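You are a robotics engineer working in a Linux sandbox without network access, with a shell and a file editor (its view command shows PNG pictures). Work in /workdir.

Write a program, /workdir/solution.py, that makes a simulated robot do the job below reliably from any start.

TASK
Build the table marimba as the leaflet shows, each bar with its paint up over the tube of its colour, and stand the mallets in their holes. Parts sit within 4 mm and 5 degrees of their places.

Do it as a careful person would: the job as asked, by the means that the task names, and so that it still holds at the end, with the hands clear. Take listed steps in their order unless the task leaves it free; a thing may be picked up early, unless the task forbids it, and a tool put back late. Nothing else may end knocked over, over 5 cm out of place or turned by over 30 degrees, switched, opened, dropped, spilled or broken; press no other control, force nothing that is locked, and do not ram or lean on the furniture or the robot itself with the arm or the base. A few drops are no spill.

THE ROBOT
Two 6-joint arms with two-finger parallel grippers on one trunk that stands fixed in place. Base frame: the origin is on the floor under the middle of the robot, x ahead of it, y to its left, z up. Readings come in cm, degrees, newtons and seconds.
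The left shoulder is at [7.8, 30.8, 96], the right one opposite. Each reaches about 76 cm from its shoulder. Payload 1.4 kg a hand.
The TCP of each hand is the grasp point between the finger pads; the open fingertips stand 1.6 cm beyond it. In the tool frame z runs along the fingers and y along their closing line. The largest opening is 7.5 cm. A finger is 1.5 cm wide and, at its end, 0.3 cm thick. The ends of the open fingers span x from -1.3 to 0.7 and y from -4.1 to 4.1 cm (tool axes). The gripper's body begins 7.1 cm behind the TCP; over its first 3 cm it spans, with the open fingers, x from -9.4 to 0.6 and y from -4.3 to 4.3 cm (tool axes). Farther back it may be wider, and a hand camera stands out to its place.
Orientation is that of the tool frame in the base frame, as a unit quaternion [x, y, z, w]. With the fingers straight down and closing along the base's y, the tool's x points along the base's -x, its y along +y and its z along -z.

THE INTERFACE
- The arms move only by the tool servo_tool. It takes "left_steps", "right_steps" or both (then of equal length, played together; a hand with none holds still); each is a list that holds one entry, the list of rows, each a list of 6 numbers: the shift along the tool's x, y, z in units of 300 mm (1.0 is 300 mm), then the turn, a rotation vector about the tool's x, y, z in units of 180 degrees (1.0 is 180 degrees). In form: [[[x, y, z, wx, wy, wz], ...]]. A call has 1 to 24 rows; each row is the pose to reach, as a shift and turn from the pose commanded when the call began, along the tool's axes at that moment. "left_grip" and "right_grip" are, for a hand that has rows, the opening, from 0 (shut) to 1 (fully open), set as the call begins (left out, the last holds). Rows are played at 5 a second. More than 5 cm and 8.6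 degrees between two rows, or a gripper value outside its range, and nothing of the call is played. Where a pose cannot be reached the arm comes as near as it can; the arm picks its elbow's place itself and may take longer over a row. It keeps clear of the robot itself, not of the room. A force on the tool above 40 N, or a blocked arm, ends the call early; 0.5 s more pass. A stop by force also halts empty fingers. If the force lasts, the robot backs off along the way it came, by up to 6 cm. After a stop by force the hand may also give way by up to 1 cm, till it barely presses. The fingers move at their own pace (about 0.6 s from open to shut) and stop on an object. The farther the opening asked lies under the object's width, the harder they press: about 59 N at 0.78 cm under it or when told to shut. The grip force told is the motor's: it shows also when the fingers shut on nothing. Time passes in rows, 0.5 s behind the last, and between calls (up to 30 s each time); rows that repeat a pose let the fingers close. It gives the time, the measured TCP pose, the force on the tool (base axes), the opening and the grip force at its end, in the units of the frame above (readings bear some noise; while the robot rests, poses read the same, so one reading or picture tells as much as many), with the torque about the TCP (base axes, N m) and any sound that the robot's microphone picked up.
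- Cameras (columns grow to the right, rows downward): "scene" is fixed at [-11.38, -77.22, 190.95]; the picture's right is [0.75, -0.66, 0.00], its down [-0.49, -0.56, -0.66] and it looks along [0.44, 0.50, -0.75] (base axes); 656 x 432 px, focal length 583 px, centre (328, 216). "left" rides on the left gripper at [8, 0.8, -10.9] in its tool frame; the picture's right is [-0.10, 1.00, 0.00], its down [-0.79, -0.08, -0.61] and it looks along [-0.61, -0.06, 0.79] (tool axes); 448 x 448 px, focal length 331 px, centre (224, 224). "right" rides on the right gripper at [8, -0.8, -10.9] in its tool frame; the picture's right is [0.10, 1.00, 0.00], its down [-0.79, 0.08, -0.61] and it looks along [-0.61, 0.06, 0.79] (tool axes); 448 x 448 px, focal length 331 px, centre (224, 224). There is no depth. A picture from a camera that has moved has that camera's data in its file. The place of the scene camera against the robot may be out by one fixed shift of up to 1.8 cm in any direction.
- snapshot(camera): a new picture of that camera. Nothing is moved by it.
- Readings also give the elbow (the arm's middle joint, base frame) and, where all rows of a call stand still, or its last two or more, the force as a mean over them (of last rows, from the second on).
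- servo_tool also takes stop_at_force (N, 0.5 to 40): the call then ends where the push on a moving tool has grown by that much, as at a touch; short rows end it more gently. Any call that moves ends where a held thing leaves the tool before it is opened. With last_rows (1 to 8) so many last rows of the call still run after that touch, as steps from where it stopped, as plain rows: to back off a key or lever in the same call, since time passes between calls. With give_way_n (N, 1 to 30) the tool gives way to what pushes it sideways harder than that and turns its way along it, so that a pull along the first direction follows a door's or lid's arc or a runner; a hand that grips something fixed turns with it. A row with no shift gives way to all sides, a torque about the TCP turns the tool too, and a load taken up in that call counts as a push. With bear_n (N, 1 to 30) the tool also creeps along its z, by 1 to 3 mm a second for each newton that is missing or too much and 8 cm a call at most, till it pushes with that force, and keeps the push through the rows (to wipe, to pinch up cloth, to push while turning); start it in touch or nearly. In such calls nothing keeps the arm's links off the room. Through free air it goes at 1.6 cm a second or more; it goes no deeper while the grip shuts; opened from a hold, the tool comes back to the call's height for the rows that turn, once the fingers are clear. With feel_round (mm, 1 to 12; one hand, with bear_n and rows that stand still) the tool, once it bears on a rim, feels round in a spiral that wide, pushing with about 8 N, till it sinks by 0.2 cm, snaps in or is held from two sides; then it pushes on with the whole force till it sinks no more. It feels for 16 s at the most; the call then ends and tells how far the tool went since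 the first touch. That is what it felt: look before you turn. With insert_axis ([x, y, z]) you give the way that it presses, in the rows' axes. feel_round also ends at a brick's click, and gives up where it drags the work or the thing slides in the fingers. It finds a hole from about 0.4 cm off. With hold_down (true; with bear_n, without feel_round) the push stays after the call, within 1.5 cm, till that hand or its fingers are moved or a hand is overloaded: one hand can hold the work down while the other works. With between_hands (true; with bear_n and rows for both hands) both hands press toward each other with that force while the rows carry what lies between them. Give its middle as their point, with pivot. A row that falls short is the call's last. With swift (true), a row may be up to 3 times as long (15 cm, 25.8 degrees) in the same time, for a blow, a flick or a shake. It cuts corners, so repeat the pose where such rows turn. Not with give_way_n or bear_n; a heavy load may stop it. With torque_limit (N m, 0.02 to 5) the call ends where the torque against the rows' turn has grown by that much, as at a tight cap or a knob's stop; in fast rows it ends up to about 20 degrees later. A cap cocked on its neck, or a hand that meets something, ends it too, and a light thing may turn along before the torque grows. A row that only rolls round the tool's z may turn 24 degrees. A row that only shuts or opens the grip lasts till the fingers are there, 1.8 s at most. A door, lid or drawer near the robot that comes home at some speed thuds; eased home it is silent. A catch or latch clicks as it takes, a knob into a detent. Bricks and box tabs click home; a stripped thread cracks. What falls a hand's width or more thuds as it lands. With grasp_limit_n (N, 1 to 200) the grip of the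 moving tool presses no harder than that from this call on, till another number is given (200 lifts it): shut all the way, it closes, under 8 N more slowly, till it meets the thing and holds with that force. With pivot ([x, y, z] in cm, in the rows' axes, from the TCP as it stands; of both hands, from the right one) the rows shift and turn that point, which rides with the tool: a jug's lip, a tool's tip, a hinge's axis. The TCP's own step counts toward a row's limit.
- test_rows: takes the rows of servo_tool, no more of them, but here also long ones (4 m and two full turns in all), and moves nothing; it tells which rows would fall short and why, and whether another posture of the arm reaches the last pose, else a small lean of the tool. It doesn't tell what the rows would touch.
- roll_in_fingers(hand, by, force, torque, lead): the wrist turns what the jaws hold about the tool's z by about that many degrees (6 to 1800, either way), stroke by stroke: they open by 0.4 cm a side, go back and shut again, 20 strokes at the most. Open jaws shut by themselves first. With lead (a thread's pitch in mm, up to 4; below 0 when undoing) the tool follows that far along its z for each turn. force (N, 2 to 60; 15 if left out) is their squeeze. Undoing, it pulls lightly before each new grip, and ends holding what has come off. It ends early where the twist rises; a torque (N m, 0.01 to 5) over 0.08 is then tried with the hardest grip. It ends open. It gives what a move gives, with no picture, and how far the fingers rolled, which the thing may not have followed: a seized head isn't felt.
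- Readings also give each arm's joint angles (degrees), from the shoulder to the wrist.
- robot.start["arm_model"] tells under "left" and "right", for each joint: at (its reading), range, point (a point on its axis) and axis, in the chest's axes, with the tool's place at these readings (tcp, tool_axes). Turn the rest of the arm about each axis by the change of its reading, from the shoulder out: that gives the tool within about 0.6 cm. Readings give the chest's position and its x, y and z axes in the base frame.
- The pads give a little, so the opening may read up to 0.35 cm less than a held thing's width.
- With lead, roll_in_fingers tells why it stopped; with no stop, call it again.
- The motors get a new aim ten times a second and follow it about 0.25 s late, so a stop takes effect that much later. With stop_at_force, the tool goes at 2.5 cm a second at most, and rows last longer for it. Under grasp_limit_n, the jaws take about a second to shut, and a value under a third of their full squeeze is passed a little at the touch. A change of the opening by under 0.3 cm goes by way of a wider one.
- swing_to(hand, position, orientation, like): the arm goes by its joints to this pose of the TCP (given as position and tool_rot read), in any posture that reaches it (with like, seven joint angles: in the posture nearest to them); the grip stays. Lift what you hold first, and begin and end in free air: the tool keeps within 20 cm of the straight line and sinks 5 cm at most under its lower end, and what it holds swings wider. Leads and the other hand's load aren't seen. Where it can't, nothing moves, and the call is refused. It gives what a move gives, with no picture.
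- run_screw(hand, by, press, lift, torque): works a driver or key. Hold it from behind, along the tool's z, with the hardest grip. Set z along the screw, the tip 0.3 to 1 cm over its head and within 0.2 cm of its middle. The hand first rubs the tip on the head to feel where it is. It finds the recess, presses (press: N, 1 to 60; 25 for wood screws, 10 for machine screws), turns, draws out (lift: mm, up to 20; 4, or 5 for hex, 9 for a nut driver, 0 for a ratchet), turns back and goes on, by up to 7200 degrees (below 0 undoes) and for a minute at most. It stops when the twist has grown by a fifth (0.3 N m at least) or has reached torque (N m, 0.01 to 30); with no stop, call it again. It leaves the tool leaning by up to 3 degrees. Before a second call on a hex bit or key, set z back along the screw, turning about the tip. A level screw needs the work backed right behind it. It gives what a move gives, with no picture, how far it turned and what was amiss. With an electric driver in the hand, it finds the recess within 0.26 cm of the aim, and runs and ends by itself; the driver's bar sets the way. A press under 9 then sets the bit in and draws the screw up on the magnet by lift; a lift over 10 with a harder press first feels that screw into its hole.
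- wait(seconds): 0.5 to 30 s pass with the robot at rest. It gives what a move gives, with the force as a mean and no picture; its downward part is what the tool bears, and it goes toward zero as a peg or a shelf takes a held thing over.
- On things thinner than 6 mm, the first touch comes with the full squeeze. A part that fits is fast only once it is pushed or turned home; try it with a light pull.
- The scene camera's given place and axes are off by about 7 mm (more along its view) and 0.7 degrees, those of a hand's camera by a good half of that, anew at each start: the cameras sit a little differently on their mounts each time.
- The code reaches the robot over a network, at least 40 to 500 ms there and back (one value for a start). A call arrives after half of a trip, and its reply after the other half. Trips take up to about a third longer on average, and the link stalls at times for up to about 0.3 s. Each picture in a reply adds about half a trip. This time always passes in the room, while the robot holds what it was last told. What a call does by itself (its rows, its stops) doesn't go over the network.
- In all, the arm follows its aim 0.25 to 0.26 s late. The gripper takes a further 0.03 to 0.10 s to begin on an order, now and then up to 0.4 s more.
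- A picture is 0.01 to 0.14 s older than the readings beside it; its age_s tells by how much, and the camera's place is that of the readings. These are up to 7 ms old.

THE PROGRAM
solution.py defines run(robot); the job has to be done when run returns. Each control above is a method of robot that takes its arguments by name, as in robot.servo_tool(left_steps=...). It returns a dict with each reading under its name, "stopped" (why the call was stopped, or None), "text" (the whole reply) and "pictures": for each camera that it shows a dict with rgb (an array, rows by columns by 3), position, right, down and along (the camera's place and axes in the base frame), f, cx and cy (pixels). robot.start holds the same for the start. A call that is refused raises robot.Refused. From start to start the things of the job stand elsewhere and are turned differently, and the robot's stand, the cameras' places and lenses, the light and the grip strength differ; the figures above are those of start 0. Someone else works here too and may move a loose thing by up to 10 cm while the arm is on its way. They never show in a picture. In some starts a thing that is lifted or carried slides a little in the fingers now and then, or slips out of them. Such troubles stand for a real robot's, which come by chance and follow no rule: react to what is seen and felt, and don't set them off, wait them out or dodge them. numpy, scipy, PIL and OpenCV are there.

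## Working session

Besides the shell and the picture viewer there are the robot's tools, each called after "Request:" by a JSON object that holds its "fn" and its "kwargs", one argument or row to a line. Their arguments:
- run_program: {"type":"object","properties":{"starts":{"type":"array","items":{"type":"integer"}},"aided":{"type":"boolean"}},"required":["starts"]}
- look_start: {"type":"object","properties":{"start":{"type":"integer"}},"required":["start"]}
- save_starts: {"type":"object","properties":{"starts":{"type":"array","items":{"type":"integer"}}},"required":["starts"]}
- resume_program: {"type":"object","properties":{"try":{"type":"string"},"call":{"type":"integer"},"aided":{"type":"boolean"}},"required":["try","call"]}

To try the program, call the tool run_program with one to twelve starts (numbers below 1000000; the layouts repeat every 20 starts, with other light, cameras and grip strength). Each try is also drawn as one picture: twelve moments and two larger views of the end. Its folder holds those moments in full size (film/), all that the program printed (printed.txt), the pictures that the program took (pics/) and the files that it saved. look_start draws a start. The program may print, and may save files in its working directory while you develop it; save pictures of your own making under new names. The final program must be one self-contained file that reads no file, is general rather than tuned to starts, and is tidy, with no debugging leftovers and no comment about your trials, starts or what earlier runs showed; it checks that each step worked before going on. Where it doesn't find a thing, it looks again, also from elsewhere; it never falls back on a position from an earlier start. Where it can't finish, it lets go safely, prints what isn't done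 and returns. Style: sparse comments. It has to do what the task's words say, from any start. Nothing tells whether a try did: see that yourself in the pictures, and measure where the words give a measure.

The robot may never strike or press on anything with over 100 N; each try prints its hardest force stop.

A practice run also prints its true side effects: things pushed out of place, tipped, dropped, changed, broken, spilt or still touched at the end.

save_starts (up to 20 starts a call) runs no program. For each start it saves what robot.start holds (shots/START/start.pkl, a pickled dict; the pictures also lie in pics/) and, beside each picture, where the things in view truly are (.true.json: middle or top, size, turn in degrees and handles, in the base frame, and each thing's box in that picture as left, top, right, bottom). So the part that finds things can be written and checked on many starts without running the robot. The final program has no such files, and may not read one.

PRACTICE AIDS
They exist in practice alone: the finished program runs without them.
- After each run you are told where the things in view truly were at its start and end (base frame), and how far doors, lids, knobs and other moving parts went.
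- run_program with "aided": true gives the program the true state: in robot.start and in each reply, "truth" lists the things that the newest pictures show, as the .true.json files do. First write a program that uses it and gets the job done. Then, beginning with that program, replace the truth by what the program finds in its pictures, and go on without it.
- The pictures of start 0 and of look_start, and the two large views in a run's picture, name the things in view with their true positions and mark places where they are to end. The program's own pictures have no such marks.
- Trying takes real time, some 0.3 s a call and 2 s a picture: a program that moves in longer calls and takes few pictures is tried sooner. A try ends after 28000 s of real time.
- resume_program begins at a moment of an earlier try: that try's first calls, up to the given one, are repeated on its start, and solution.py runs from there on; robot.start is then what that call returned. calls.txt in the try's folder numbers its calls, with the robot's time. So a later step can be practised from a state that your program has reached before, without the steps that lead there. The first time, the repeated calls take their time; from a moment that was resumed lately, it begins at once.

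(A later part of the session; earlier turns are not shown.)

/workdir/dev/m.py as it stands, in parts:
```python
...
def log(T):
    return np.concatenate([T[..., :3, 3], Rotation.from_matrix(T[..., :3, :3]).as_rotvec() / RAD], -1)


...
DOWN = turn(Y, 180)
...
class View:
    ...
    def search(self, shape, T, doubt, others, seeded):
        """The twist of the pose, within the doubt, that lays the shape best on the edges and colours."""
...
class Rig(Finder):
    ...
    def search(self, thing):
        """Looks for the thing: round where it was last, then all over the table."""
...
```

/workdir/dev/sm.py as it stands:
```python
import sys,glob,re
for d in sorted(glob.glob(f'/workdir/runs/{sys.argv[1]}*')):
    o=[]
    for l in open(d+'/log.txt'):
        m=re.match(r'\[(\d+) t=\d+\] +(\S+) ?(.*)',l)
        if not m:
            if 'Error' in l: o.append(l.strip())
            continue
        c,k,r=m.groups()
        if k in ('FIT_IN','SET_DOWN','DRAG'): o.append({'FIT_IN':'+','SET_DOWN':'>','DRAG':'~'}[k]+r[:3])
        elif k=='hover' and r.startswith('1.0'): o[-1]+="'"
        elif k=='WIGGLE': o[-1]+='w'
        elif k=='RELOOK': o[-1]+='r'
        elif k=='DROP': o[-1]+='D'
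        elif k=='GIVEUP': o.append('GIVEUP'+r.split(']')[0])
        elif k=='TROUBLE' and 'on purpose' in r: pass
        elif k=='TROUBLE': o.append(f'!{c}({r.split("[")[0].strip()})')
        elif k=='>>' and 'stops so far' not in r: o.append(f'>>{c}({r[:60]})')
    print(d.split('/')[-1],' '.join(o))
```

```bash
cd /workdir/dev; python sm.py 032 | cut -c1-420; grep -v "PIC\|^\[[0-9]* t=[0-9]*\]     " ../runs/032_start137/log.txt | awk '/FIT_IN mallet/{f=1} f' | cut -c1-200 | head -90
```

```text
032_start128 +ora' +gre' +red' +yel' +tea' +whi' +blu' +pur'w +rai' +rai' +yel' +red' ~gre +gre' >whi ~blu >blu ~ora >ora +ora' +blu' +whi' +tea'w +pur'w' +mal'w +mal'w'w'w'w'w'w
032_start131 +red' +gre' +ora' +yel' +whi' +pur' +tea'w +blu' +rai'w +rai'w +yel !329(the yellow bar is not in sight) +yel' >pur ~red +red' ~gre +gre' >whi ~blu >blu ~ora >ora +ora' +whi' +blu >>611(stopped in row 15 (right hand): the held thing left the tool) !611(an arm was stopped on its way) >blu +blu' +tea'w >pur +purr' +mal'w >mal +mal'w'w'w'w'w'w'w'w !893(the mallet does not go in) >mal +malr'w'w'w'w'
032_start132 +ora'w +gre'w +red'w +yel' +whi' +pur' +tea'w >blu +blu' +rai'r +rai'w >yel +yel' >pur >>387(stopped in row 5 (left hand): the held thing left the tool; ) !387(an arm was stopped on its way) >pur ~red +red' ~gre +gre' >whi ~blu >blu ~ora ~ora >ora +ora' +whi' +blu' +pur' +tea' +mal'w +mal'w
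032_start134 +red' +gre'w +ora' +yel' +whi'w +pur'w +tea'w +blu'w +rai'w +rai' +yel' >pur ~red +red >>388(stopped in row 10 (left hand): the held thing left the tool;) !388(an arm was stopped on its way) +red' >whi ~blu >blu ~ora ~ora >ora +ora' ~gre +gre' +whi' +blu' +tea'w >pur +pur' +malr'w'w !760(the left arm cannot reach that far) +mal' +mal !819(the frame is not in sight) +mal >>856(stopped in row 11 (right han
032_start136 +red' +gre'w +ora' +yel'w +whi' +pur' +blu'w +tea' +rai'w +rai'w >yel +yel' >pur ~red +red' >tea ~whi >whi ~blu >blu ~ora >ora +ora' ~gre +gre' +pur' +whi' +blu' +tea' +mal'w +mal'w
032_start137 +red' +ora' +gre'w +yel' +whi' +tea'w +pur' +blu' +rai'w +rai' +yel' >purr ~red +red' ~gre +gre' >tea ~whi >whi ~blu >blu ~ora >ora +ora' +whi' +blu >>622(stopped in row 18 (right hand): the held thing left the tool) !622(an arm was stopped on its way) +tear' >pur +pur' !705(no way to mount the blue bar) +blu' +mal' +mal'w'w'w'w' !828(the right arm cannot reach that far) !917(the mallet is nowhere to be 
032_start138 +red' +ora' +gre'w +yel'w +whi'w +pur' +blu'w +tea' +rai'w +rai' +yel' >pur ~red ~red +red' >whi ~blu >blu ~ora >ora +ora' ~gre +gre' +whi'w +blu' +tea'w +pur' +mal' +mal'w
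032_start139 +red'w +ora' +gre' +yel'w +whi'w' +pur'w +tea'w +blu' +rai' +rai'w >yel +yel' >pur ~red +red' >whi ~blu >blu ~ora ~ora >ora +ora' ~gre ~gre +gre' +whi' +blu !637(the blue bar is not between the fingers) +blu' +tea' +pur' +mal'w +mal'w'
032_start145 +red' +gre' +ora'w >yel +yel' +whi'w' +blu'w +pur' +tea' +rai'w +rai' +yel' >pur ~red ~red +red' >whi ~blu >blu ~ora >ora +ora' ~gre +gre' +whi' +blu' +pur !666(the purple bar is not in sight) +pur !676(the purple bar is not in sight) +pur !686(the purple bar is not in sight) +pur !696(the purple bar is not in sight) +pur !706(the purple bar is not in sight) +pur' >tea +tea' +mal'w'w >mal +mal'
032_start147 +ora'w +gre'w +red' +yel'w +whi'w +pur' +tea'w +blu' +rai' +rai'w +yel' >pur ~red +red'w >whi ~blu >blu ~ora >ora +ora' ~gre ~gre ~gre +gre' +whi' +blu' +pur' +tea' +mal' +mal'
032_start150 +red' +gre' +ora' +yel' +whi' +blu' +pur' +tea' +rai'w'w +rai'w +yel' >pur ~red +red' ~gre +gre' >whi ~blu >blu ~ora >ora +ora' +whi' +pur' >blu +blu' >tea +tea' +mal' +mal'rw'rw'w'rrr !817(the mallet is not in sight) +mal'
032_start155 +red' +ora' +gre' +yel'w +whi' +blu'w +pur >>199(stopped in row 12 (right hand): the held thing left the tool) !199(an arm was stopped on its way) >>200(heard: thud, thud, thud, thud) !272(the purple tube is nowhere to be seen) !344(the purple tube is nowhere to be seen)
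[739 t=1401] FIT_IN mallet at [38.21 -6.95 76.3 ] left score 0.70 tilt 89 hold [-0.5   0.   -2.99] goal [61.77 22.01 90.61] yaw -52
[740 t=1408] mv right n=23 to [ 30.17 -42.03 100.06] err [ 0.04 -0.01  0.3 ] dq [ 0.18 -0.39 -0.32  0.14 -0.27 -0.04] last [-0.55 -0.49  0.53  0.43  0.15  0.26] F [ 0.7 -1.1  0.7] w 4.4 
[741 t=1413] mv left n=23 to [38.47 -3.97 81.8 ] err [ 0.05 -0.05 -0.06] dq [-0.    0.29 -0.42  0.12  0.05  0.13] last [-0.55  0.39 -0.31 -0.07  0.01 -0.25] F [-0.9  2.3 -1. ] w 2.71 
[743 t=1415] mv left n=3 to [38.46 -3.94 79.04] err [-0.1  -0.04 -0.1 ] dq [-0.12  0.01  0.21 -0.15 -0.05 -0.14] last [-0.02  0.39  0.99 -1.35 -0.03 -0.05] F [-0.1  0.4  0.4] w 2.71 
[745 t=1417] mv left n=3 to [38.46 -3.94 77.72] err [-0.07  0.02 -0.07] dq [-0.03 -0.34  0.8  -0.57 -0.05 -0.08] last [ 0.04  0.33  0.23 -0.55  0.01  0.02] F [-0.3  0.1  0. ] w 2.71 
[747 t=1419] mv left n=3 to [38.47 -3.96 76.81] err [ 0.25 -0.19 -0.01] dq [ 0.05  0.2  -0.44 -0.34  0.12  0.04] last [ 0.03  0.34 -0.06 -0.25 -0.01  0.01] F [-0.5 -1.2 -1.2] w 2.71 
[748 t=1421] mv left n=2 to [38.47 -3.96 76.81] err [-0.33  0.18 -0.23] dq [-0.08  0.07  0.48  0.13 -0.21  0.25] last [-0.02 -0.09  0.21  0.16 -0.05 -0.01] F [ 1.7 -0.9 -0.3] w 2.71 
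[750 t=1424] mv left n=3 to [38.07 -3.75 78.62] err [-0.06  0.01  0.14] dq [-0.    0.05 -0.41  0.57 -0.13 -0.04] last [ 0.   -0.44 -0.52  0.96  0.    0.  ] F [-0.5 -0.7 -0.6] w 0.86 
[753 t=1437] mv left n=36 to [61.08 21.97 93.21] err [-0.18  0.11 -0.38] dq [ 0.15  0.07  0.34  0.44 -0.18 -0.28] last [-0.    0.78  0.1  -0.87 -0.   -0.  ] F [-0.5 -0.1  0.4] w 0.86 
[755 t=1439] mv left n=3 to [61.61 22.23 92.38] err [-0.    0.11 -0.07] dq [ 0.09 -0.08  0.08  0.33  0.1  -0.23] last [ 0.03  0.7  -0.52 -0.65  0.11  0.21] F [-0.9 -0.7  0.3] w 0.86 
[756 t=1439]   hover 1.0 [-0.01  0.09  4.86]
[757 t=1441] mv left n=2 to [61.56 22.27 91.99] err [ 0.03  0.02 -0.02] dq [ 0.01  0.07 -0.05 -0.07  0.06  0.02] last [-0.04  0.29  0.08 -0.67  0.03  0.13] F [0.3 0.4 0.5] w 0.86 
[758 t=1441]   hover 0.65 [-0.02 -0.04  4.53]
[759 t=1443] mv left n=5 to [61.54 22.3  91.05] err [ 0.09 -0.05  0.27] dq [-0.06 -0.04 -0.17 -0.49 -0.11 -0.29] last [ 0.01  0.22 -0.02 -0.2  -0.02 -0.01] F [-0.3 -0.5 -0.6] w 0.86 
[760 t=1444] mv left n=2 to [61.54 22.29 90.96] err [-0.02  0.14 -0.65] dq [ 0.09  0.48  0.07  0.64  0.34 -0.06] last [0.02 0.1  0.07 0.19 0.05 0.15] F [-0.9 -0.5 -0.2] w 0.86 
[761 t=1444]   DOWN mallet (0, 0) [-0.13  0.23 -1.06] [array([-0.9, -0.5, -0.2])]
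[762 t=1447] mv left n=6 to [61.52 22.31 87.39] err [-0.02  0.12 -0.09] dq [ 0.11 -0.12  0.09  0.54  0.11  0.01] last [-0.02  0.69 -0.15 -0.72 -0.03  0.02] F [ 0.  -0.2  1.6] w 0.86 
[762 t=1447]   DEEP [-0.07  0.14 -0.12] [array([ 0. , -0.2,  1.6])]
[764 t=1451] mv left n=5 to [58.35 26.35 89.48] err [0.04 0.18 0.01] dq [ 0.22 -0.02 -0.25  0.54 -0.18  0.06] last [ 0.91 -1.09  1.03  0.05 -0.91  0.01] F [ 0.7 -0.5 -1.1] w 2.26 
[765 t=1451] RESULT mallet [-0.03  0.07  0.08 -0.62 -2.65 -0.  ]
[765 t=1451] CHECKPOINT 765 advance
[765 t=1451] FIT_IN mallet at [38.84 13.9  76.32] right score 0.37 tilt 94 hold [-0.49  0.09 -3.03] goal [ 66.99 -17.58  90.56] yaw 88
[766 t=1459] mv left n=23 to [ 29.92  41.98 100.09] err [0.03 0.13 0.22] dq [ 0.3  -0.14 -0.41  0.17 -0.2  -0.29] last [ 0.08 -0.25 -0.14  1.    0.44 -0.07] F [ 1.2  0.2 -0.4] w 2.26 
[768 t=1466] mv right n=25 to [39.23 10.93 81.82] err [-0.    0.2  -0.19] dq [ 0.05 -0.07  0.56 -0.9   0.24 -0.01] last [ 0.52  0.38 -0.34 -0.1  -0.03  0.22] F [-1.5 -1.8 -0.3] w 2.8 
[770 t=1468] mv right n=3 to [39.23 11.01 79.05] err [-0.03  0.17  0.23] dq [ 0.1  -0.01 -0.5   0.26  0.06 -0.19] last [ 0.05  0.59  0.37 -0.87 -0.09 -0.03] F [0.1 0.7 1.1] w 2.8 
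[772 t=1470] mv right n=3 to [39.22 11.01 77.75] err [-0.18 -0.02 -0.2 ] dq [0.14 0.13 0.17 0.01 0.06 0.04] last [-0.01  0.27  0.54 -0.75 -0.05  0.02] F [0.3 0.8 0. ] w 2.8 
[774 t=1472] mv right n=3 to [39.23 10.98 76.85] err [-0.02 -0.03  0.14] dq [ 0.02 -0.34  0.36 -0.02 -0.02  0.25] last [-0.06 -0.02  0.5  -0.65  0.    0.01] F [0.8 2.5 0. ] w 2.8 
[775 t=1473] mv right n=2 to [39.24 10.97 76.82] err [ 0.09  0.21 -0.01] dq [-0.04  0.1  -0.2  -0.39  0.23 -0.18] last [-0.02  0.19 -0.17 -0.01  0.02 -0.11] F [ 0.2 -0.4  0.8] w 2.8 
[777 t=1476] mv right n=3 to [39.3  11.18 78.86] err [ 0.03 -0.06  0.32] dq [-0.11 -0.04 -0.67  0.81  0.13 -0.07] last [ 0.   -0.31 -0.74  1.05  0.    0.  ] F [ 1.9  3.1 -0.5] w 0.86 
[780 t=1492] mv right n=45 to [ 66.81 -18.48  93.52] err [-0.06 -0.11  0.12] dq [-0.09 -1.27  1.75  1.09  0.15  1.82] last [ 0.    0.75 -0.27 -0.48  0.    0.  ] F [-2.2  0.7 -0.1] w 0.86 
[782 t=1494] mv right n=4 to [ 66.92 -18.22  92.51] err [-0.01 -0.03  0.17] dq [-0.03 -0.09  0.1  -0.76 -0.14 -0.45] last [ 0.09  0.16 -0.09  0.88  0.    0.99] F [-1.1 -0.2 -0.1] w 0.86 
[783 t=1494]   hover 1.0 [ 0.06 -0.18  5.05]
[784 t=1496] mv right n=2 to [ 66.88 -18.22  92.17] err [-0.06 -0.02 -0.  ] dq [-0.02 -0.42  0.67  0.23  0.12  0.43] last [ 0.01  1.15 -1.06 -2.02 -0.25 -2.06] F [-1.4  1.7  0.3] w 0.86 
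[785 t=1496]   hover 0.65 [-0.05 -0.02  4.56]
[786 t=1499] mv right n=5 to [ 66.85 -18.26  91.24] err [-0.03  0.07  0.15] dq [ 0.06 -0.13 -0.1   0.07  0.2   0.09] last [-0.01  0.46 -0.45 -0.41 -0.06 -0.41] F [-2.2  1.  -0.6] w 0.86 
[787 t=1500] mv right n=2 to [ 66.85 -18.26  91.14] err [-0.04  0.07  0.22] dq [ 0.07 -0.72  0.75  0.45  0.17  0.83] last [-0.03  0.21 -0.1  -0.16 -0.09 -0.19] F [-0.6  0.3  2.4] w 0.86 
[788 t=1500]   DOWN mallet (0, 0) [ 0.    0.11 -0.12] [array([-0.6,  0.3,  2.4])]
[789 t=1504] mv right n=15 to [ 66.85 -18.33  90.92] err [0.08 0.2  0.56] dq [ 0.19  0.11 -0.89 -0.85 -0.36 -0.56] last [ 0.11 -0.62  1.21 -0.21 -0.09  0.39] F [ 1.7 -1.5  0. ] w 0.86 
[790 t=1504]   WIGGLE mallet (0, 0) [ 0.24  0.04 -0.1 ] [array([ 1.7, -1.5,  0. ])]
[791 t=1507] mv right n=4 to [ 66.84 -18.32  92.52] err [-0.   -0.02 -0.38] dq [-0.03  1.21 -1.35 -0.48 -0.1  -1.43] last [-0.02 -0.42  0.35  0.05 -0.02 -0.23] F [ 1.4 -0.1 -1.2] w 0.86 
[792 t=1507]   hover 1.0 [-0.17 -0.05  4.48]
[793 t=1509] mv right n=2 to [ 66.87 -18.34  92.18] err [ 0.09 -0.05  0.12] dq [-0.03  0.24 -0.55 -0.26 -0.12  0.23] last [ 0.05  0.18 -0.44 -0.02  0.02  0.13] F [-1.9  1.6  0.7] w 0.86 
[794 t=1509]   hover 0.65 [ 0.13 -0.14  4.77]
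[795 t=1510] mv right n=2 to [ 66.88 -18.34  91.98] err [-0.    0.02  0.16] dq [ 0.02 -0.22  0.1  -0.09  0.07  0.26] last [ 0.04  0.38 -0.29 -0.14 -0.06 -0.48] F [-0.4  0.6 -0.2] w 0.86 
[796 t=1510]   hover 0.45 [0.06 0.01 4.54]
[797 t=1513] mv right n=5 to [ 66.87 -18.34  91.23] err [0.04 0.04 0.15] dq [ 0.04  0.36 -1.01  0.2   0.1  -0.36] last [-0.01  0.23 -0.15 -0.05 -0.02 -0.05] F [-2.   1.   0.5] w 0.86 
[798 t=1514] mv right n=2 to [ 66.87 -18.34  91.13] err [-0.01  0.04  0.28] dq [ 0.05 -1.02  1.27  0.28  0.04  0.97] last [-0.02 -0.05  0.36 -0.17 -0.05  0.1 ] F [ 0.2 -0.5  1.4] w 0.86 
[799 t=1514]   DOWN mallet (0, 0) [ 0.02  0.11 -0.14] [array([ 0.2, -0.5,  1.4])]
[800 t=1519] mv right n=15 to [ 66.87 -18.37  90.93] err [0.   0.13 0.39] dq [ 0.13 -0.77  0.95 -0.55 -0.31  0.45] last [ 0.11 -0.71  1.41 -0.3  -0.08  0.41] F [ 0.9 -2.8  1.5] w 0.86 
[801 t=1519]   WIGGLE mallet (0, 0) [ 0.09 -0.05 -0.2 ] [array([ 0.9, -2.8,  1.5])]
[802 t=1521] mv right n=4 to [ 67.21 -18.3   92.52] err [-0.04  0.01 -0.04] dq [ 0.01 -0.55  1.08  0.08 -0.08  0.36] last [ 0.02 -0.11 -0.4   0.62 -0.   -0.05] F [-0.1 -1.  -0.6] w 0.86 
[803 t=1521]   hover 1.0 [-0.17  0.07  4.84]
[804 t=1523] mv right n=2 to [ 67.26 -18.33  92.18] err [0.01 0.04 0.27] dq [ 0.05 -1.11  1.49  0.2  -0.01  1.24] last [-0.03  1.15 -1.88 -0.09  0.06 -0.63] F [-1.6  0.7  0.9] w 0.86 
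[805 t=1523]   hover 0.65 [ 0.1  -0.03  4.91]
[806 t=1526] mv right n=7 to [ 67.28 -18.33  91.22] err [ 0.07 -0.08  0.17] dq [-0.08  0.74 -1.72  0.18  0.03 -0.65] last [-0.    0.34 -0.37 -0.08 -0.01 -0.18] F [-2.7  1.   0.7] w 0.86 
[807 t=1527] mv right n=2 to [ 67.26 -18.33  91.13] err [-0.02 -0.08  0.23] dq [-0.07 -0.89  1.32 -0.44  0.01  0.66] last [ 0.03 -0.18  0.62 -0.21 -0.01  0.13] F [-0.9  0.5 -0.3] w 0.86 
[808 t=1527]   DOWN mallet (0.35, 0) [ 0.4  -0.07 -0.12] [array([-0.9,  0.5, -0.3])]
[809 t=1531] mv right n=15 to [ 67.26 -18.34  90.92] err [ 0.09 -0.04  0.5 ] dq [-0.02 -0.91  1.42 -1.36 -0.92  0.2 ] last [ 0.11 -0.94  1.88 -0.55 -0.08  0.4 ] F [ 0.5 -0.2  2.6] w 0.86 
[810 t=1531]   WIGGLE mallet (0.35, 0) [ 0.5  -0.04 -0.11] [array([ 0.5, -0.2,  2.6])]
[811 t=1534] mv right n=4 to [ 66.6  -18.44  92.5 ] err [0.1  0.01 0.08] dq [ 0.01  0.9  -1.67 -0.28 -0.2  -0.87] last [-0.02 -0.96  1.38 -0.29  0.14 -0.1 ] F [ 1.7  0.3 -0.6] w 0.86 
[812 t=1534]   hover 1.0 [ 0.23 -0.11  4.94]
[813 t=1536] mv right n=2 to [ 66.54 -18.45  92.17] err [-0.09  0.02  0.54] dq [ 0.   -0.33 -0.13 -0.99 -0.03 -1.11] last [ 0.03 -0.06  0.48 -0.37  0.12 -0.06] F [ 0.2  0.  -0.2] w 0.86 
[814 t=1536]   hover 0.65 [-0.07  0.01  5.15]
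[815 t=1538] mv right n=8 to [ 66.54 -18.44  91.23] err [ 0.07 -0.05  0.13] dq [-0.03 -0.69  1.08  0.24 -0.28  0.88] last [ 0.    0.2  -0.15  0.04  0.    0.08] F [-2.   0.4  1.7] w 0.86 
[816 t=1540] mv right n=2 to [ 66.54 -18.44  91.13] err [ 0.03 -0.02  0.19] dq [-0.01 -0.4   0.49 -0.15 -0.14  0.43] last [ 0.01  0.49 -0.7  -0.19  0.14 -0.53] F [ 0.3 -1.   3.1] w 0.86 
[817 t=1540]   DOWN mallet (-0.35, 0) [-0.25 -0.02 -0.19] [array([ 0.3, -1. ,  3.1])]
[818 t=1544] mv right n=15 to [ 66.52 -18.45  90.93] err [0.08 0.01 0.46] dq [ 0.02 -0.43  0.24 -0.54 -0.44  0.11] last [ 0.11 -0.67  1.32 -0.25 -0.08  0.41] F [ 0.7 -1.9  1.6] w 0.86 
[819 t=1544]   WIGGLE mallet (-0.35, 0) [-0.23  0.01 -0.15] [array([ 0.7, -1.9,  1.6])]
[820 t=1547] mv right n=4 to [ 66.92 -18.71  92.52] err [-0.01  0.02 -0.85] dq [ 0.03  0.45  0.76  0.22 -0.28  0.51] last [-0.05  0.06 -0.74  0.63  0.11 -0.21] F [ 1.5 -1.2 -1.1] w 0.86 
[821 t=1547]   hover 1.0 [-0.17 -0.05  4.06]
[822 t=1549] mv right n=3 to [ 66.94 -18.7   92.15] err [-0.   -0.05 -0.31] dq [-0.04 -0.22  1.05 -0.09 -0.16  0.76] last [ 0.02  0.34 -0.89 -0.16  0.06 -0.42] F [-0.1 -0.2  0.7] w 0.86 
[823 t=1549]   hover 0.65 [-0.05 -0.05  4.27]
[824 t=1551] mv right n=4 to [ 66.94 -18.7   91.22] err [-0.   -0.03  0.03] dq [-0.03  0.06 -0.16 -0.07  0.05 -0.09] last [ 0.01  0.32 -0.34 -0.04 -0.03 -0.05] F [-1.3  1.   0.9] w 0.86 
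[825 t=1552] mv right n=2 to [ 66.93 -18.71  91.12] err [-0.03 -0.02 -0.25] dq [-0.02  0.25 -0.09  0.14  0.14 -0.02] last [ 0.01  0.13 -0.1  -0.03 -0.02 -0.05] F [-0.7  0.9  0.4] w 0.86 
[826 t=1552]   DOWN mallet (0, -0.3) [-0.11 -0.23 -0.64] [array([-0.7,  0.9,  0.4])]
[827 t=1555] mv right n=7 to [ 66.93 -18.42  87.55] err [ 0.15 -0.14  0.91] dq [-0.14  1.47 -4.93  1.46  0.56 -1.63] last [ 0.03  0.69 -0.69  0.16 -0.04  0.19] F [-0.3 -0.6  1.6] w 0.86 
[827 t=1555]   DEEP [ 0.2  -0.19  0.89] [array([-0.3, -0.6,  1.6])]
[828 t=1557] TROUBLE the right arm cannot reach that far ['fit_in:1623', 'let_go:1581', 'glide:1128']
[828 t=1557] RECOVER 
[830 t=1560] mv right n=3 to [ 66.91 -18.48  90.44] err [ 0.07  0.02 -0.89] dq [ 0.03  1.47 -1.31  1.04 -0.08  0.17] last [ 0.   -1.75  1.55  0.2   0.    0.  ] F [-0.1  0.3 -1.3] w 3.36 
[830 t=1560] SEARCH mallet
[832 t=1570] mv right n=34 to [ 56.24 -20.2   97.96] err [ 0.04 -0.32  0.34] dq [-0.28 -0.22 -0.36  0.41 -0.11  0.53] last [-0.   -0.03  1.09 -1.09 -0.01  0.01] F [1.5 0.2 0.8] w 0.86 
[834 t=1573] mv right n=9 to [ 53.63 -30.43 101.27] err [-0.03 -0.08 -0.46] dq [-0.04  0.6  -0.14  0.36 -0.13  0.18] last [-0.6   0.01 -0.3   0.66  0.97  1.35] F [-0.3  0.8 -0.7] w 0.86 
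[835 t=1573] LOCATE mallet False 2 (0, False)
[836 t=1579] mv right n=15 to [ 49.22 -12.35 101.27] err [-0.05  0.07  0.35] dq [-0.06 -0.42 -0.12  0.01  0.57  0.43] last [ 0.5  -0.05  0.06 -0.04 -0.78 -1.11] F [1.4 0.2 0.8] w 0.86 
[837 t=1579] LOCATE mallet (array([ 67.52, -18.57,  87.  ]), 2) 4.0 (np.int64(2), np.False_)
[838 t=1584] mv right n=14 to [ 61.31 -24.17  92.16] err [-0.07 -0.12 -0.12] dq [-0.04  0.15 -0.17  0.39 -0.24  0.15] last [-0.42  0.32 -0.17 -0.19  0.79  1.1 ] F [-1.7  0.8 -1.2] w 0.86 
[840 t=1590] mv right n=16 to [ 30. -42. 100.] err [-0.03  0.01  0.26] dq [-0.03 -0.33 -0.28  0.28  0.03 -0.04] last [-0.36 -0.5   0.41  0.54 -0.33 -0.31] F [ 1.5 -0.1  0.4] w 0.86 
[840 t=1590] LOCATE mallet False 2 (0, False)
[841 t=1595] mv right n=18 to [ 54.52 -11.72  97.  ] err [-0.04  0.07 -0.32] dq [ 0.14  0.97 -1.16  0.84 -0.18 -0.07] last [ 0.47  0.42 -0.55 -0.11 -0.04 -0.18] F [-1.4 -1.4 -0.3] w 0.86 
```

View /workdir/runs/032_start137/film.png

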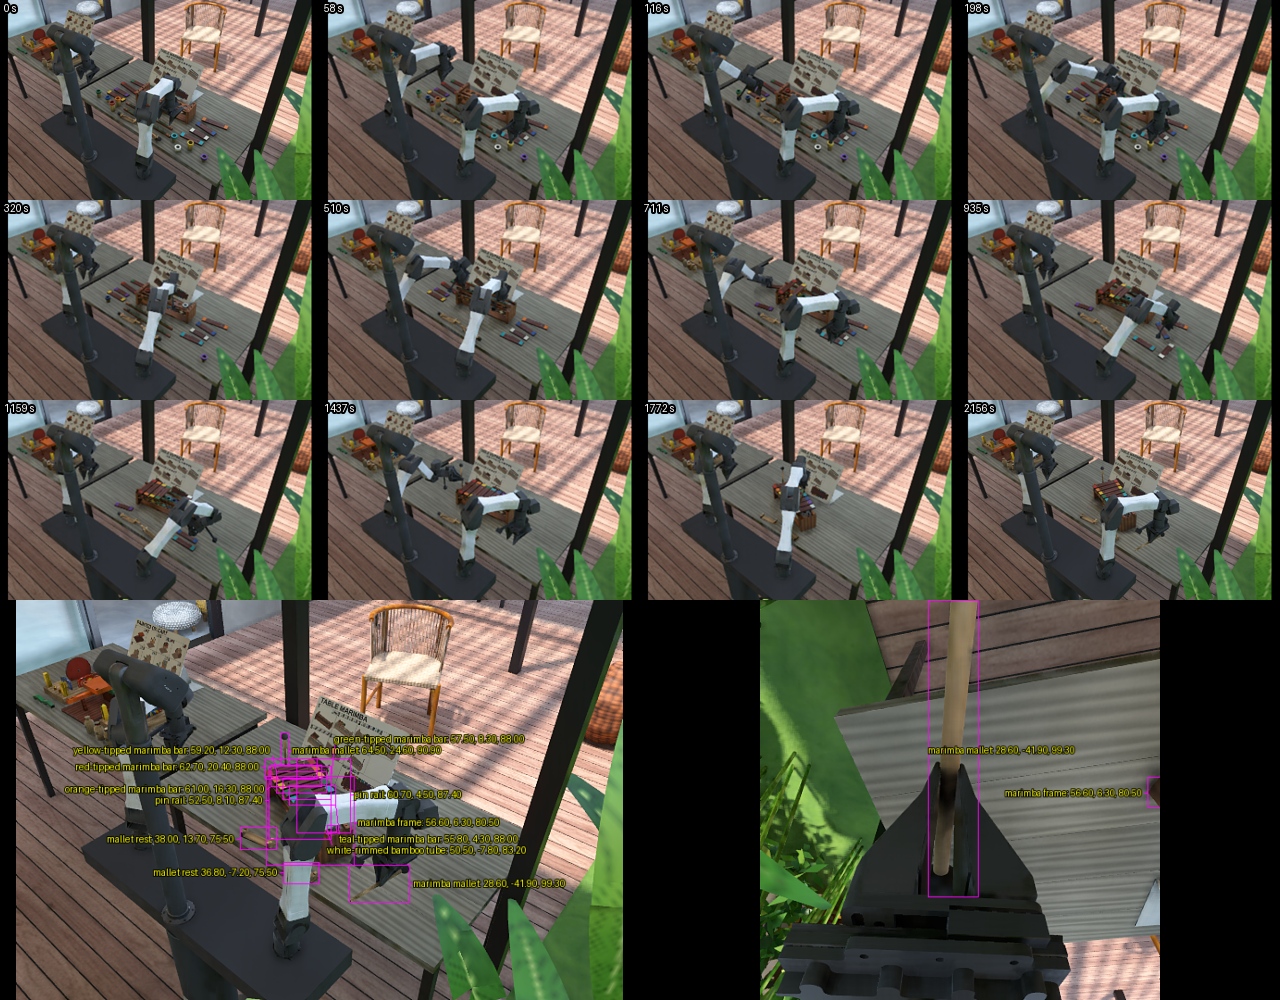

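```bash
cd /workdir/dev; grep -v "^\[[0-9]* t=[0-9]*\]     " ../runs/032_start155/log.txt | awk '/FIT_IN purple/{f=1} f' | cut -c1-230 | head -24; grep "purple tube\|frame " ../runs/032_start155/log.txt | head -3 | cut -c1-200
```

```text
[187 t=309] FIT_IN purple tube at [ 36.67 -46.85  74.47] right score 0.76 tilt 48 hold [-0.51 -0.43  4.06] goal [ 66.39 -10.31  81.16] yaw 6
[188 t=315] mv right n=22 to [ 36.17 -46.54  83.53] err [-0.25 -0.06 -0.15] dq [-0.13  0.03  0.03  0.47 -0.26  0.25] last [-0.    1.09  0.41 -1.5   0.    0.  ] F [0.9 0.9 0.3] w 5.67 
[189 t=315] PIC 76 right at [ 35.97 -46.56  83.61] corr [-0.24  0.09 -0.06 -0.36 -0.45  0.48] 0.1s +purple tube 98 e0.97 c0.6/0.6/23 s2 | +teal bar 126 e0.95 c0.8/1.0/10 s3 | +white bar 65 e0.96 c-0.0/1.0/9 s1 | +blue bar 45 e0.95
[190 t=316] mv right n=3 to [ 36.1  -46.47  80.66] err [-0.22 -0.   -0.06] dq [ 0.07 -0.24 -0.03  0.83 -0.43  0.25] last [ 0.12  2.49  0.43 -2.92 -0.06  0.06] F [0.3 0.1 1.1] w 5.67 
[191 t=316] PIC 77 right at [ 35.84 -46.46  80.7 ] corr [-0.07 -0.03 -0.03 -0.05 -0.07  0.25] 0.1s +purple tube 109 e0.93 c0.5/0.4/24 s0 | +teal bar 126 e0.99 c0.0/0.4/10 s1 | +white bar 64 e0.97 c-0.0/1.0/10 s0 | +blue bar 43 e0.
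[192 t=318] mv right n=3 to [ 36.12 -46.48  79.37] err [-0.16  0.09 -0.14] dq [-0.01 -0.01 -0.05  0.65  0.04  0.  ] last [ 0.    1.33  0.13 -1.64  0.09 -0.08] F [0.7 0.3 0.3] w 5.67 
[193 t=318] PIC 78 right at [ 35.99 -46.36  79.28] corr [-0.06  0.02  0.   -0.07 -0.04 -0.  ] 0.1s +purple tube 108 e0.93 c0.3/0.1/24 s0 | +teal bar 123 e1.00 c-0.5/-0.1/10 s0 | +white bar 64 e0.98 c-0.2/1.0/10 s0 | +blue bar 43 e
[194 t=320] mv right n=3 to [ 36.12 -46.48  78.48] err [-0.24  0.11 -0.22] dq [ 0.02  0.13  0.16  0.32 -0.11 -0.04] last [-0.01  0.87  0.08 -1.14 -0.04 -0.02] F [-0.6  0.3  0.3] w 5.67 
[195 t=321] mv right n=2 to [ 36.13 -46.48  78.5 ] err [ 0.12 -0.18  0.42] dq [-0.29 -0.77  0.11 -0.14  0.25 -0.06] last [-0.02 -0.09 -0.08 -0.16  0.08  0.  ] F [ 0.1  1.5 -0.9] w 5.67 
[197 t=324] mv right n=3 to [ 36.44 -46.8   81.03] err [ 0.28 -0.24  0.63] dq [-0.26 -0.92 -0.02 -0.33  0.27 -0.02] last [ 0.   -1.74 -0.29  2.03 -0.   -0.  ] F [-0.3 -0.6 -1.5] w 3.66 
[198 t=324] PIC 79 right at [ 36.65 -47.07  81.68] corr [-0.04  0.01 -0.01 -0.07 -0.1   0.13] 0.1s +purple tube 99 e0.95 c0.0/-0.4/24 s1 | +teal bar 122 e0.99 c0.4/1.0/10 s0 | +white bar 60 e0.92 c0.0/1.0/8 s0 | +blue bar 39 e0.96
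[199 t=330]    >> stopped in row 12 (right hand): the held thing left the tool; the commanded pose is now the measured one
[199 t=330] mv right n=38 to [ 66.11 -10.63  90.11] err [-17.68 -18.78  -6.75] dq [-13.93 -40.49  88.2  -52.82 -18.73 -18.07] last [-0.   -0.03  1.01 -0.98  0.    0.  ] F [ 0.4  0.2 -0.2] w 0.0 SHORT
[199 t=330] TROUBLE an arm was stopped on its way ['fit_in:1618', 'carry:1593', 'travel:1239', '_fo:1985', 'follow:1115']
[199 t=330] RECOVER 
[200 t=332]    >> heard: thud, thud, thud, thud
[201 t=333] mv right n=4 to [ 48.2  -29.42  86.33] err [-0.01 -0.23  0.65] dq [-0.52 -1.29  0.75 -0.73  0.55  0.07] last [-0.   -0.99 -0.54  1.53  0.    0.  ] F [-0.6  0.3 -1.4] w 0.99 
[201 t=333] SEARCH purple tube
[202 t=337] mv right n=15 to [ 45.06 -29.83  87.26] err [-0.14  0.04 -0.16] dq [ 0.11  0.01  0.4  -0.15 -0.16 -0.16] last [ 0.02  0.41 -0.82  1.14 -0.09 -0.06] F [-1.1  0.3 -0.5] w 0.0 
[203 t=337] LOCATE purple tube False 2 (0, False)
[203 t=337] PIC 80 right at [ 44.96 -29.87  87.34] corr [-0.13 -0.09 -0.21  0.04 -0.52  0.13] 0.7s +frame 109 e0.93 c1.0/1.0/8 s4 | -mallet 14 e1.00 c0.5/0.5/1 s0 | +teal tube 90 e0.90 c0.7/0.8/22 s1 | +rest 76 e0.86 c1.0/1.0/2 s1
[204 t=341] mv right n=11 to [ 44.11 -35.2   94.43] err [-0.02 -0.18  0.28] dq [-0.23 -0.39 -0.07  0.05 -0.16 -0.34] last [-0.08 -0.17 -0.13  0.3  -0.    1.2 ] F [-0.1 -0.1  0.6] w 0.0 
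[205 t=341] LOCATE purple tube False 2 (0, False)
[205 t=341] PIC 81 right at [ 44.05 -35.46  94.86] corr [ 0.02 -0.08 -0.09  0.25 -0.06  0.13] 1.2s +teal bar 190 e0.76 c1.0/1.0/16 s1 | +teal tube 81 e0.96 c0.7/0.8/22 s0 | +white bar 158 e0.74 c0.3/1.0/16 s0 | +mallet 88 e0.91 c0
[2 t=4] PIC 2 right at [46.3  -9.51 99.61] corr [ 0.86 -0.23  0.14  0.51  2.37  0.52] 0.4s ?+frame 1005 e0.94 c0.7/0.2/48 s2 | ?+frame 1004 e0.94 c0.7/0.2/48 s3 | ?+frame 1004 e0.94 c0.7/0.2/48 s3
[4 t=7] PIC 3 right at [ 55.94 -14.67  97.23] corr [ 0.02 -0.11  0.03 -0.3   0.01 -1.39] 1.5s +frame 806 e0.96 c0.9/0.7/29 s1 | ?+orange bar 94 e0.92 c0.9/1.0/8 s0 | ?+orange bar 94 e0.92 c0.9/1.0/8 s
[6 t=11] PIC 4 right at [ 41.91 -10.21  95.37] corr [-0.02  0.02 -0.13  0.11 -0.05  0.02] 1.8s +frame 409 e0.91 c0.8/0.7/31 s2 | +orange bar 20 e0.86 c1.0/1.0/4 s0 | ?+rail 543 e0.87 c0.9/0.8/28 s0 | 
```

```bash
cd /workdir/dev; cat > q10.py <<'EOF'
import glob,re,sys
for f in sorted(sum((glob.glob(f'/workdir/runs/{p}_*/log.txt') for p in sys.argv[1:]),[])):
    cur=None
    def out():
        if cur: print(f.split('/')[3][:3],f.split('/')[3][9:],*cur)
    for l in open(f):
        if 'CHECKPOINT' in l: out(); cur=None
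        m=re.search(r'\[(\d+) .*FIT_IN mallet at \[(.*?)\] (\w+) score (\S+) tilt (\d+) hold \[(.*?)\] goal \[(.*?)\] yaw (\S+)',l)
        if m: cur=[m[1],m[3][0],'s'+m[4],'t'+m[5],'low%.1f'%float(m[6].split()[2]),'x%.0f'%float(m[7].split()[0]),'yaw'+m[8],'|']
        elif cur:
            m=re.search(r'(DOWN|WIGGLE) mallet \((.*?)\) \[(.*?)\]',l)
            if m:
                v=list(map(float,m[3].split()))
                cur.append(f'{m[1][0]}({v[0]:.1f},{v[1]:.1f})'+('IN' if v[2]<-.45 else ''))
            if 'TROUBLE' in l: cur.append('!'+l.split('TROUBLE')[1].split('[')[0].strip())
            if 'RELOOK' in l: cur.append('r')
    out()
EOF
python q10.py 024 028 032 | cut -c1-230
```

```text
024 108 602 l s0.85 t64 low-2.8 x58 yaw-11 |
024 108 630 l s0.84 t64 low-2.5 x57 yaw-1 |
024 111 703 l s0.82 t64 low-2.5 x65 yaw-16 | r
024 111 758 r s0.77 t69 low-2.6 x60 yaw-16 |
024 112 674 r s0.78 t64 low-2.8 x61 yaw3 |
024 112 702 l s0.58 t64 low-2.8 x66 yaw-17 |
024 113 782 r s0.92 t64 low-2.8 x68 yaw22 |
024 113 808 l s0.85 t64 low-2.8 x59 yaw-18 |
024 113 857 l s1.18 t64 low-2.8 x59 yaw2 | !the mallet is not between the fingers
024 114 674 l s0.88 t89 low-3.0 x65 yaw-66 |
024 114 710 l s1.17 t64 low-2.8 x65 yaw4 |
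024 114 736 l s0.42 t84 low0.1 x61 yaw-36 | !the frame is not in sight
024 114 774 r s0.52 t94 low-3.0 x61 yaw64 |
024 115 888 r s0.82 t64 low-2.5 x67 yaw16 |
024 115 914 l s0.63 t64 low-2.5 x63 yaw-14 |
024 116 696 l s0.53 t89 low-3.6 x59 yaw-66 |
024 116 722 r s0.44 t89 low-3.0 x62 yaw74 | r
024 117 689 l s0.94 t89 low-3.0 x62 yaw-52 |
024 117 715 r s0.38 t94 low-3.0 x67 yaw78 |
024 118 601 r s0.48 t84 low-3.0 x62 yaw74 |
024 118 628 l s0.42 t94 low-3.0 x60 yaw-77 |
024 119 678 l s1.00 t64 low-2.8 x59 yaw-6 |
024 119 704 r s0.81 t64 low-2.5 x62 yaw14 | r
028 120 679 l s0.88 t64 low-2.8 x65 yaw-17 | D(0.0,0.1) W(-0.0,0.1)IN
028 120 728 r s0.77 t64 low-2.5 x60 yaw2 | r D(0.1,-0.1) W(-0.1,-0.0)IN
028 121 657 r s0.81 t64 low-2.5 x64 yaw15 | D(0.2,0.1) W(0.3,0.1) D(0.2,-0.3) W(0.2,-0.0) D(0.4,0.1) W(0.1,0.2)IN
028 121 705 l s0.56 t64 low-2.8 x61 yaw-25 | D(-0.2,0.1)IN
028 122 667 r s0.79 t64 low-2.5 x63 yaw23 | D(-0.1,0.0)IN
028 122 714 l s0.73 t79 low-2.8 x60 yaw-7 | D(-0.1,0.1)IN
028 123 696 l s0.84 t64 low-2.8 x66 yaw-20 | r D(0.3,-0.0) r r r !the mallet is not in sight
028 123 738 l s0.85 t64 low-2.8 x66 yaw-30 | r D(-0.2,0.0)IN
028 123 765 r s0.66 t64 low-2.8 x59 yaw10 | D(0.0,-0.0) W(0.1,0.0)IN
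028 124 693 l s0.93 t89 low-3.0 x61 yaw-54 | D(0.1,-0.1) W(-0.1,0.1)IN
028 124 721 r s0.52 t94 low-3.6 x65 yaw86 | D(-0.1,-0.1)IN
028 125 749 l s0.88 t64 low-2.8 x63 yaw-13 | D(-0.0,0.1)IN
028 125 797 r s0.71 t79 low-2.8 x61 yaw67 | D(-0.0,-0.1)IN
028 126 683 l s0.89 t64 low-2.8 x60 yaw-16 | D(-0.2,0.1)IN
028 126 709 r s0.82 t64 low-2.5 x62 yaw14 | D(-0.1,-0.0)IN
028 129 761 l s1.00 t64 low-2.8 x64 yaw-13 | D(-0.2,-0.0)IN
028 129 789 r s0.82 t64 low-2.5 x62 yaw7 | D(0.0,0.0)IN
028 130 697 l s0.82 t64 low-2.5 x64 yaw-16 | D(0.4,0.2) W(-0.2,0.2)IN
028 130 746 r s0.82 t64 low-2.5 x60 yaw14 | !the mallet is not between the fingers
028 130 765 r s0.79 t69 low-2.6 x60 yaw24 | D(0.2,0.2) W(0.2,0.1) D(0.3,-0.0) W(0.2,0.1) D(0.6,0.2) W(0.5,0.2) D(-0.2,-0.1)IN
028 133 800 l s1.08 t64 low-2.8 x59 yaw-17 | D(-0.2,0.2)IN
028 133 826 r s0.88 t64 low-2.8 x68 yaw23 | D(-0.0,-0.0) W(0.1,0.0)IN
028 135 792 r s0.82 t64 low-2.5 x67 yaw16 | r D(-0.2,0.2) W(0.1,0.2)IN
028 135 825 l s0.64 t64 low-2.8 x63 yaw-14 | D(0.2,-0.0) W(0.3,-0.0) D(-0.2,0.1)IN
032 128 632 l s0.84 t64 low-2.5 x58 yaw-21 | D(0.3,-0.1) W(-0.0,-0.1)IN
032 128 659 l s0.82 t64 low-2.5 x57 yaw9 | D(0.1,-0.1) W(0.2,-0.0) D(0.1,-0.0) W(0.3,-0.0) D(0.7,-0.1) W(0.6,-0.0) D(-0.3,-0.0) W(0.0,-0.0) D(0.2,-0.4) W(0.3,-0.3) D(0.0,0.1) W(0.2,0.1)IN
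032 131 741 l s0.82 t64 low-2.5 x65 yaw-16 | D(0.3,0.1) W(-0.1,-0.0)IN
032 131 790 r s0.62 t64 low-2.5 x60 yaw4 | D(0.4,0.0) W(0.2,0.1) D(0.4,0.1) W(0.3,0.1) D(0.5,-0.1) W(0.6,-0.0) D(-0.1,0.0) W(-0.1,-0.0) D(0.1,-0.3) W(0.2,-0.3) D(0.0,0.3) W(0.2,0.3) D(0.8,0.1) W(0.8,0.1) D(-0.5,0.2) W(-0.2,-0.1) !
032 131 929 r s0.64 t64 low-3.1 x60 yaw74 | r D(0.0,0.1) W(0.1,0.2) D(0.1,0.1) W(0.0,0.1) D(0.4,-0.1) W(0.4,0.1) D(-0.2,0.0) W(-0.2,0.1) D(-0.1,-0.3)IN
032 132 731 r s0.76 t64 low-2.5 x60 yaw13 | D(-0.1,0.0) W(0.0,0.0)IN
032 132 759 l s0.55 t64 low-2.8 x66 yaw-17 | D(-0.0,-0.1) W(-0.2,0.0)IN
032 134 720 l s0.97 t84 low-3.0 x65 yaw-66 | r D(0.1,0.0) W(0.2,0.0) D(0.0,0.1) W(0.1,-0.2)IN !the left arm cannot reach that far
032 134 775 l s0.94 t84 low-3.0 x65 yaw-75 | D(-0.0,0.1)IN
032 134 804 l s0.34 t89 low0.0 x61 yaw-35 | !the frame is not in sight
032 134 842 r s0.48 t94 low-3.6 x61 yaw74 | !an arm was stopped on its way
032 134 865 l s0.26 t84 low0.1 x61 yaw-45 | !the frame is not in sight
032 134 904 r s0.33 t94 low-3.7 x61 yaw64 | r D(-0.1,-0.0)IN
032 136 698 l s0.47 t89 low-3.6 x59 yaw-66 | D(0.2,0.1) W(-0.0,0.1)IN
032 136 727 r s0.45 t89 low-3.0 x62 yaw74 | D(0.1,0.1) W(-0.1,-0.1)IN
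032 137 739 l s0.70 t89 low-3.0 x62 yaw-52 | D(-0.1,0.2)IN
032 137 765 r s0.37 t94 low-3.0 x67 yaw88 | D(0.0,0.1) W(0.2,0.0) D(0.0,0.1) W(0.1,-0.1) D(0.4,-0.1) W(0.5,-0.0) D(-0.2,-0.0) W(-0.2,0.0) D(-0.1,-0.2)IN !the right arm cannot reach that far !the mallet is nowhere to be seen
032 138 661 r s0.61 t79 low-2.9 x63 yaw34 | D(-0.1,-0.1)IN
032 138 687 l s0.47 t94 low-3.0 x60 yaw-76 | D(0.0,0.0) W(0.0,-0.0)IN
032 139 723 l s1.07 t64 low-2.8 x59 yaw-6 | D(0.2,-0.1) W(-0.2,0.0)IN
032 139 751 r s1.06 t64 low-2.8 x62 yaw14 | D(0.1,-0.1) W(0.2,-0.2) D(-0.2,0.0)IN
032 145 782 l s0.86 t64 low-2.8 x63 yaw-13 | D(0.2,0.0) W(0.3,0.1) D(-0.0,-0.1) W(-0.2,0.0)IN
032 145 841 r s0.71 t79 low-2.8 x61 yaw67 | D(-0.0,-0.1)IN
032 147 677 r s0.82 t64 low-2.5 x62 yaw12 | D(-0.1,-0.0)IN
032 147 703 l s0.64 t64 low-2.8 x67 yaw-17 | D(-0.1,-0.0)IN
032 150 722 l s0.93 t64 low-2.8 x64 yaw-16 | D(-0.0,-0.0)IN
032 150 752 l s0.51 t79 low-2.9 x60 yaw4 | r D(0.0,-0.3) W(0.3,-0.3) r D(0.0,-0.2) W(0.2,-0.3) D(0.5,-0.2) W(0.7,-0.2) D(-0.4,-0.1) r r r !the mallet is not in sight
032 150 832 l s0.55 t74 low-2.7 x60 yaw-16 | D(0.1,0.0)IN
```

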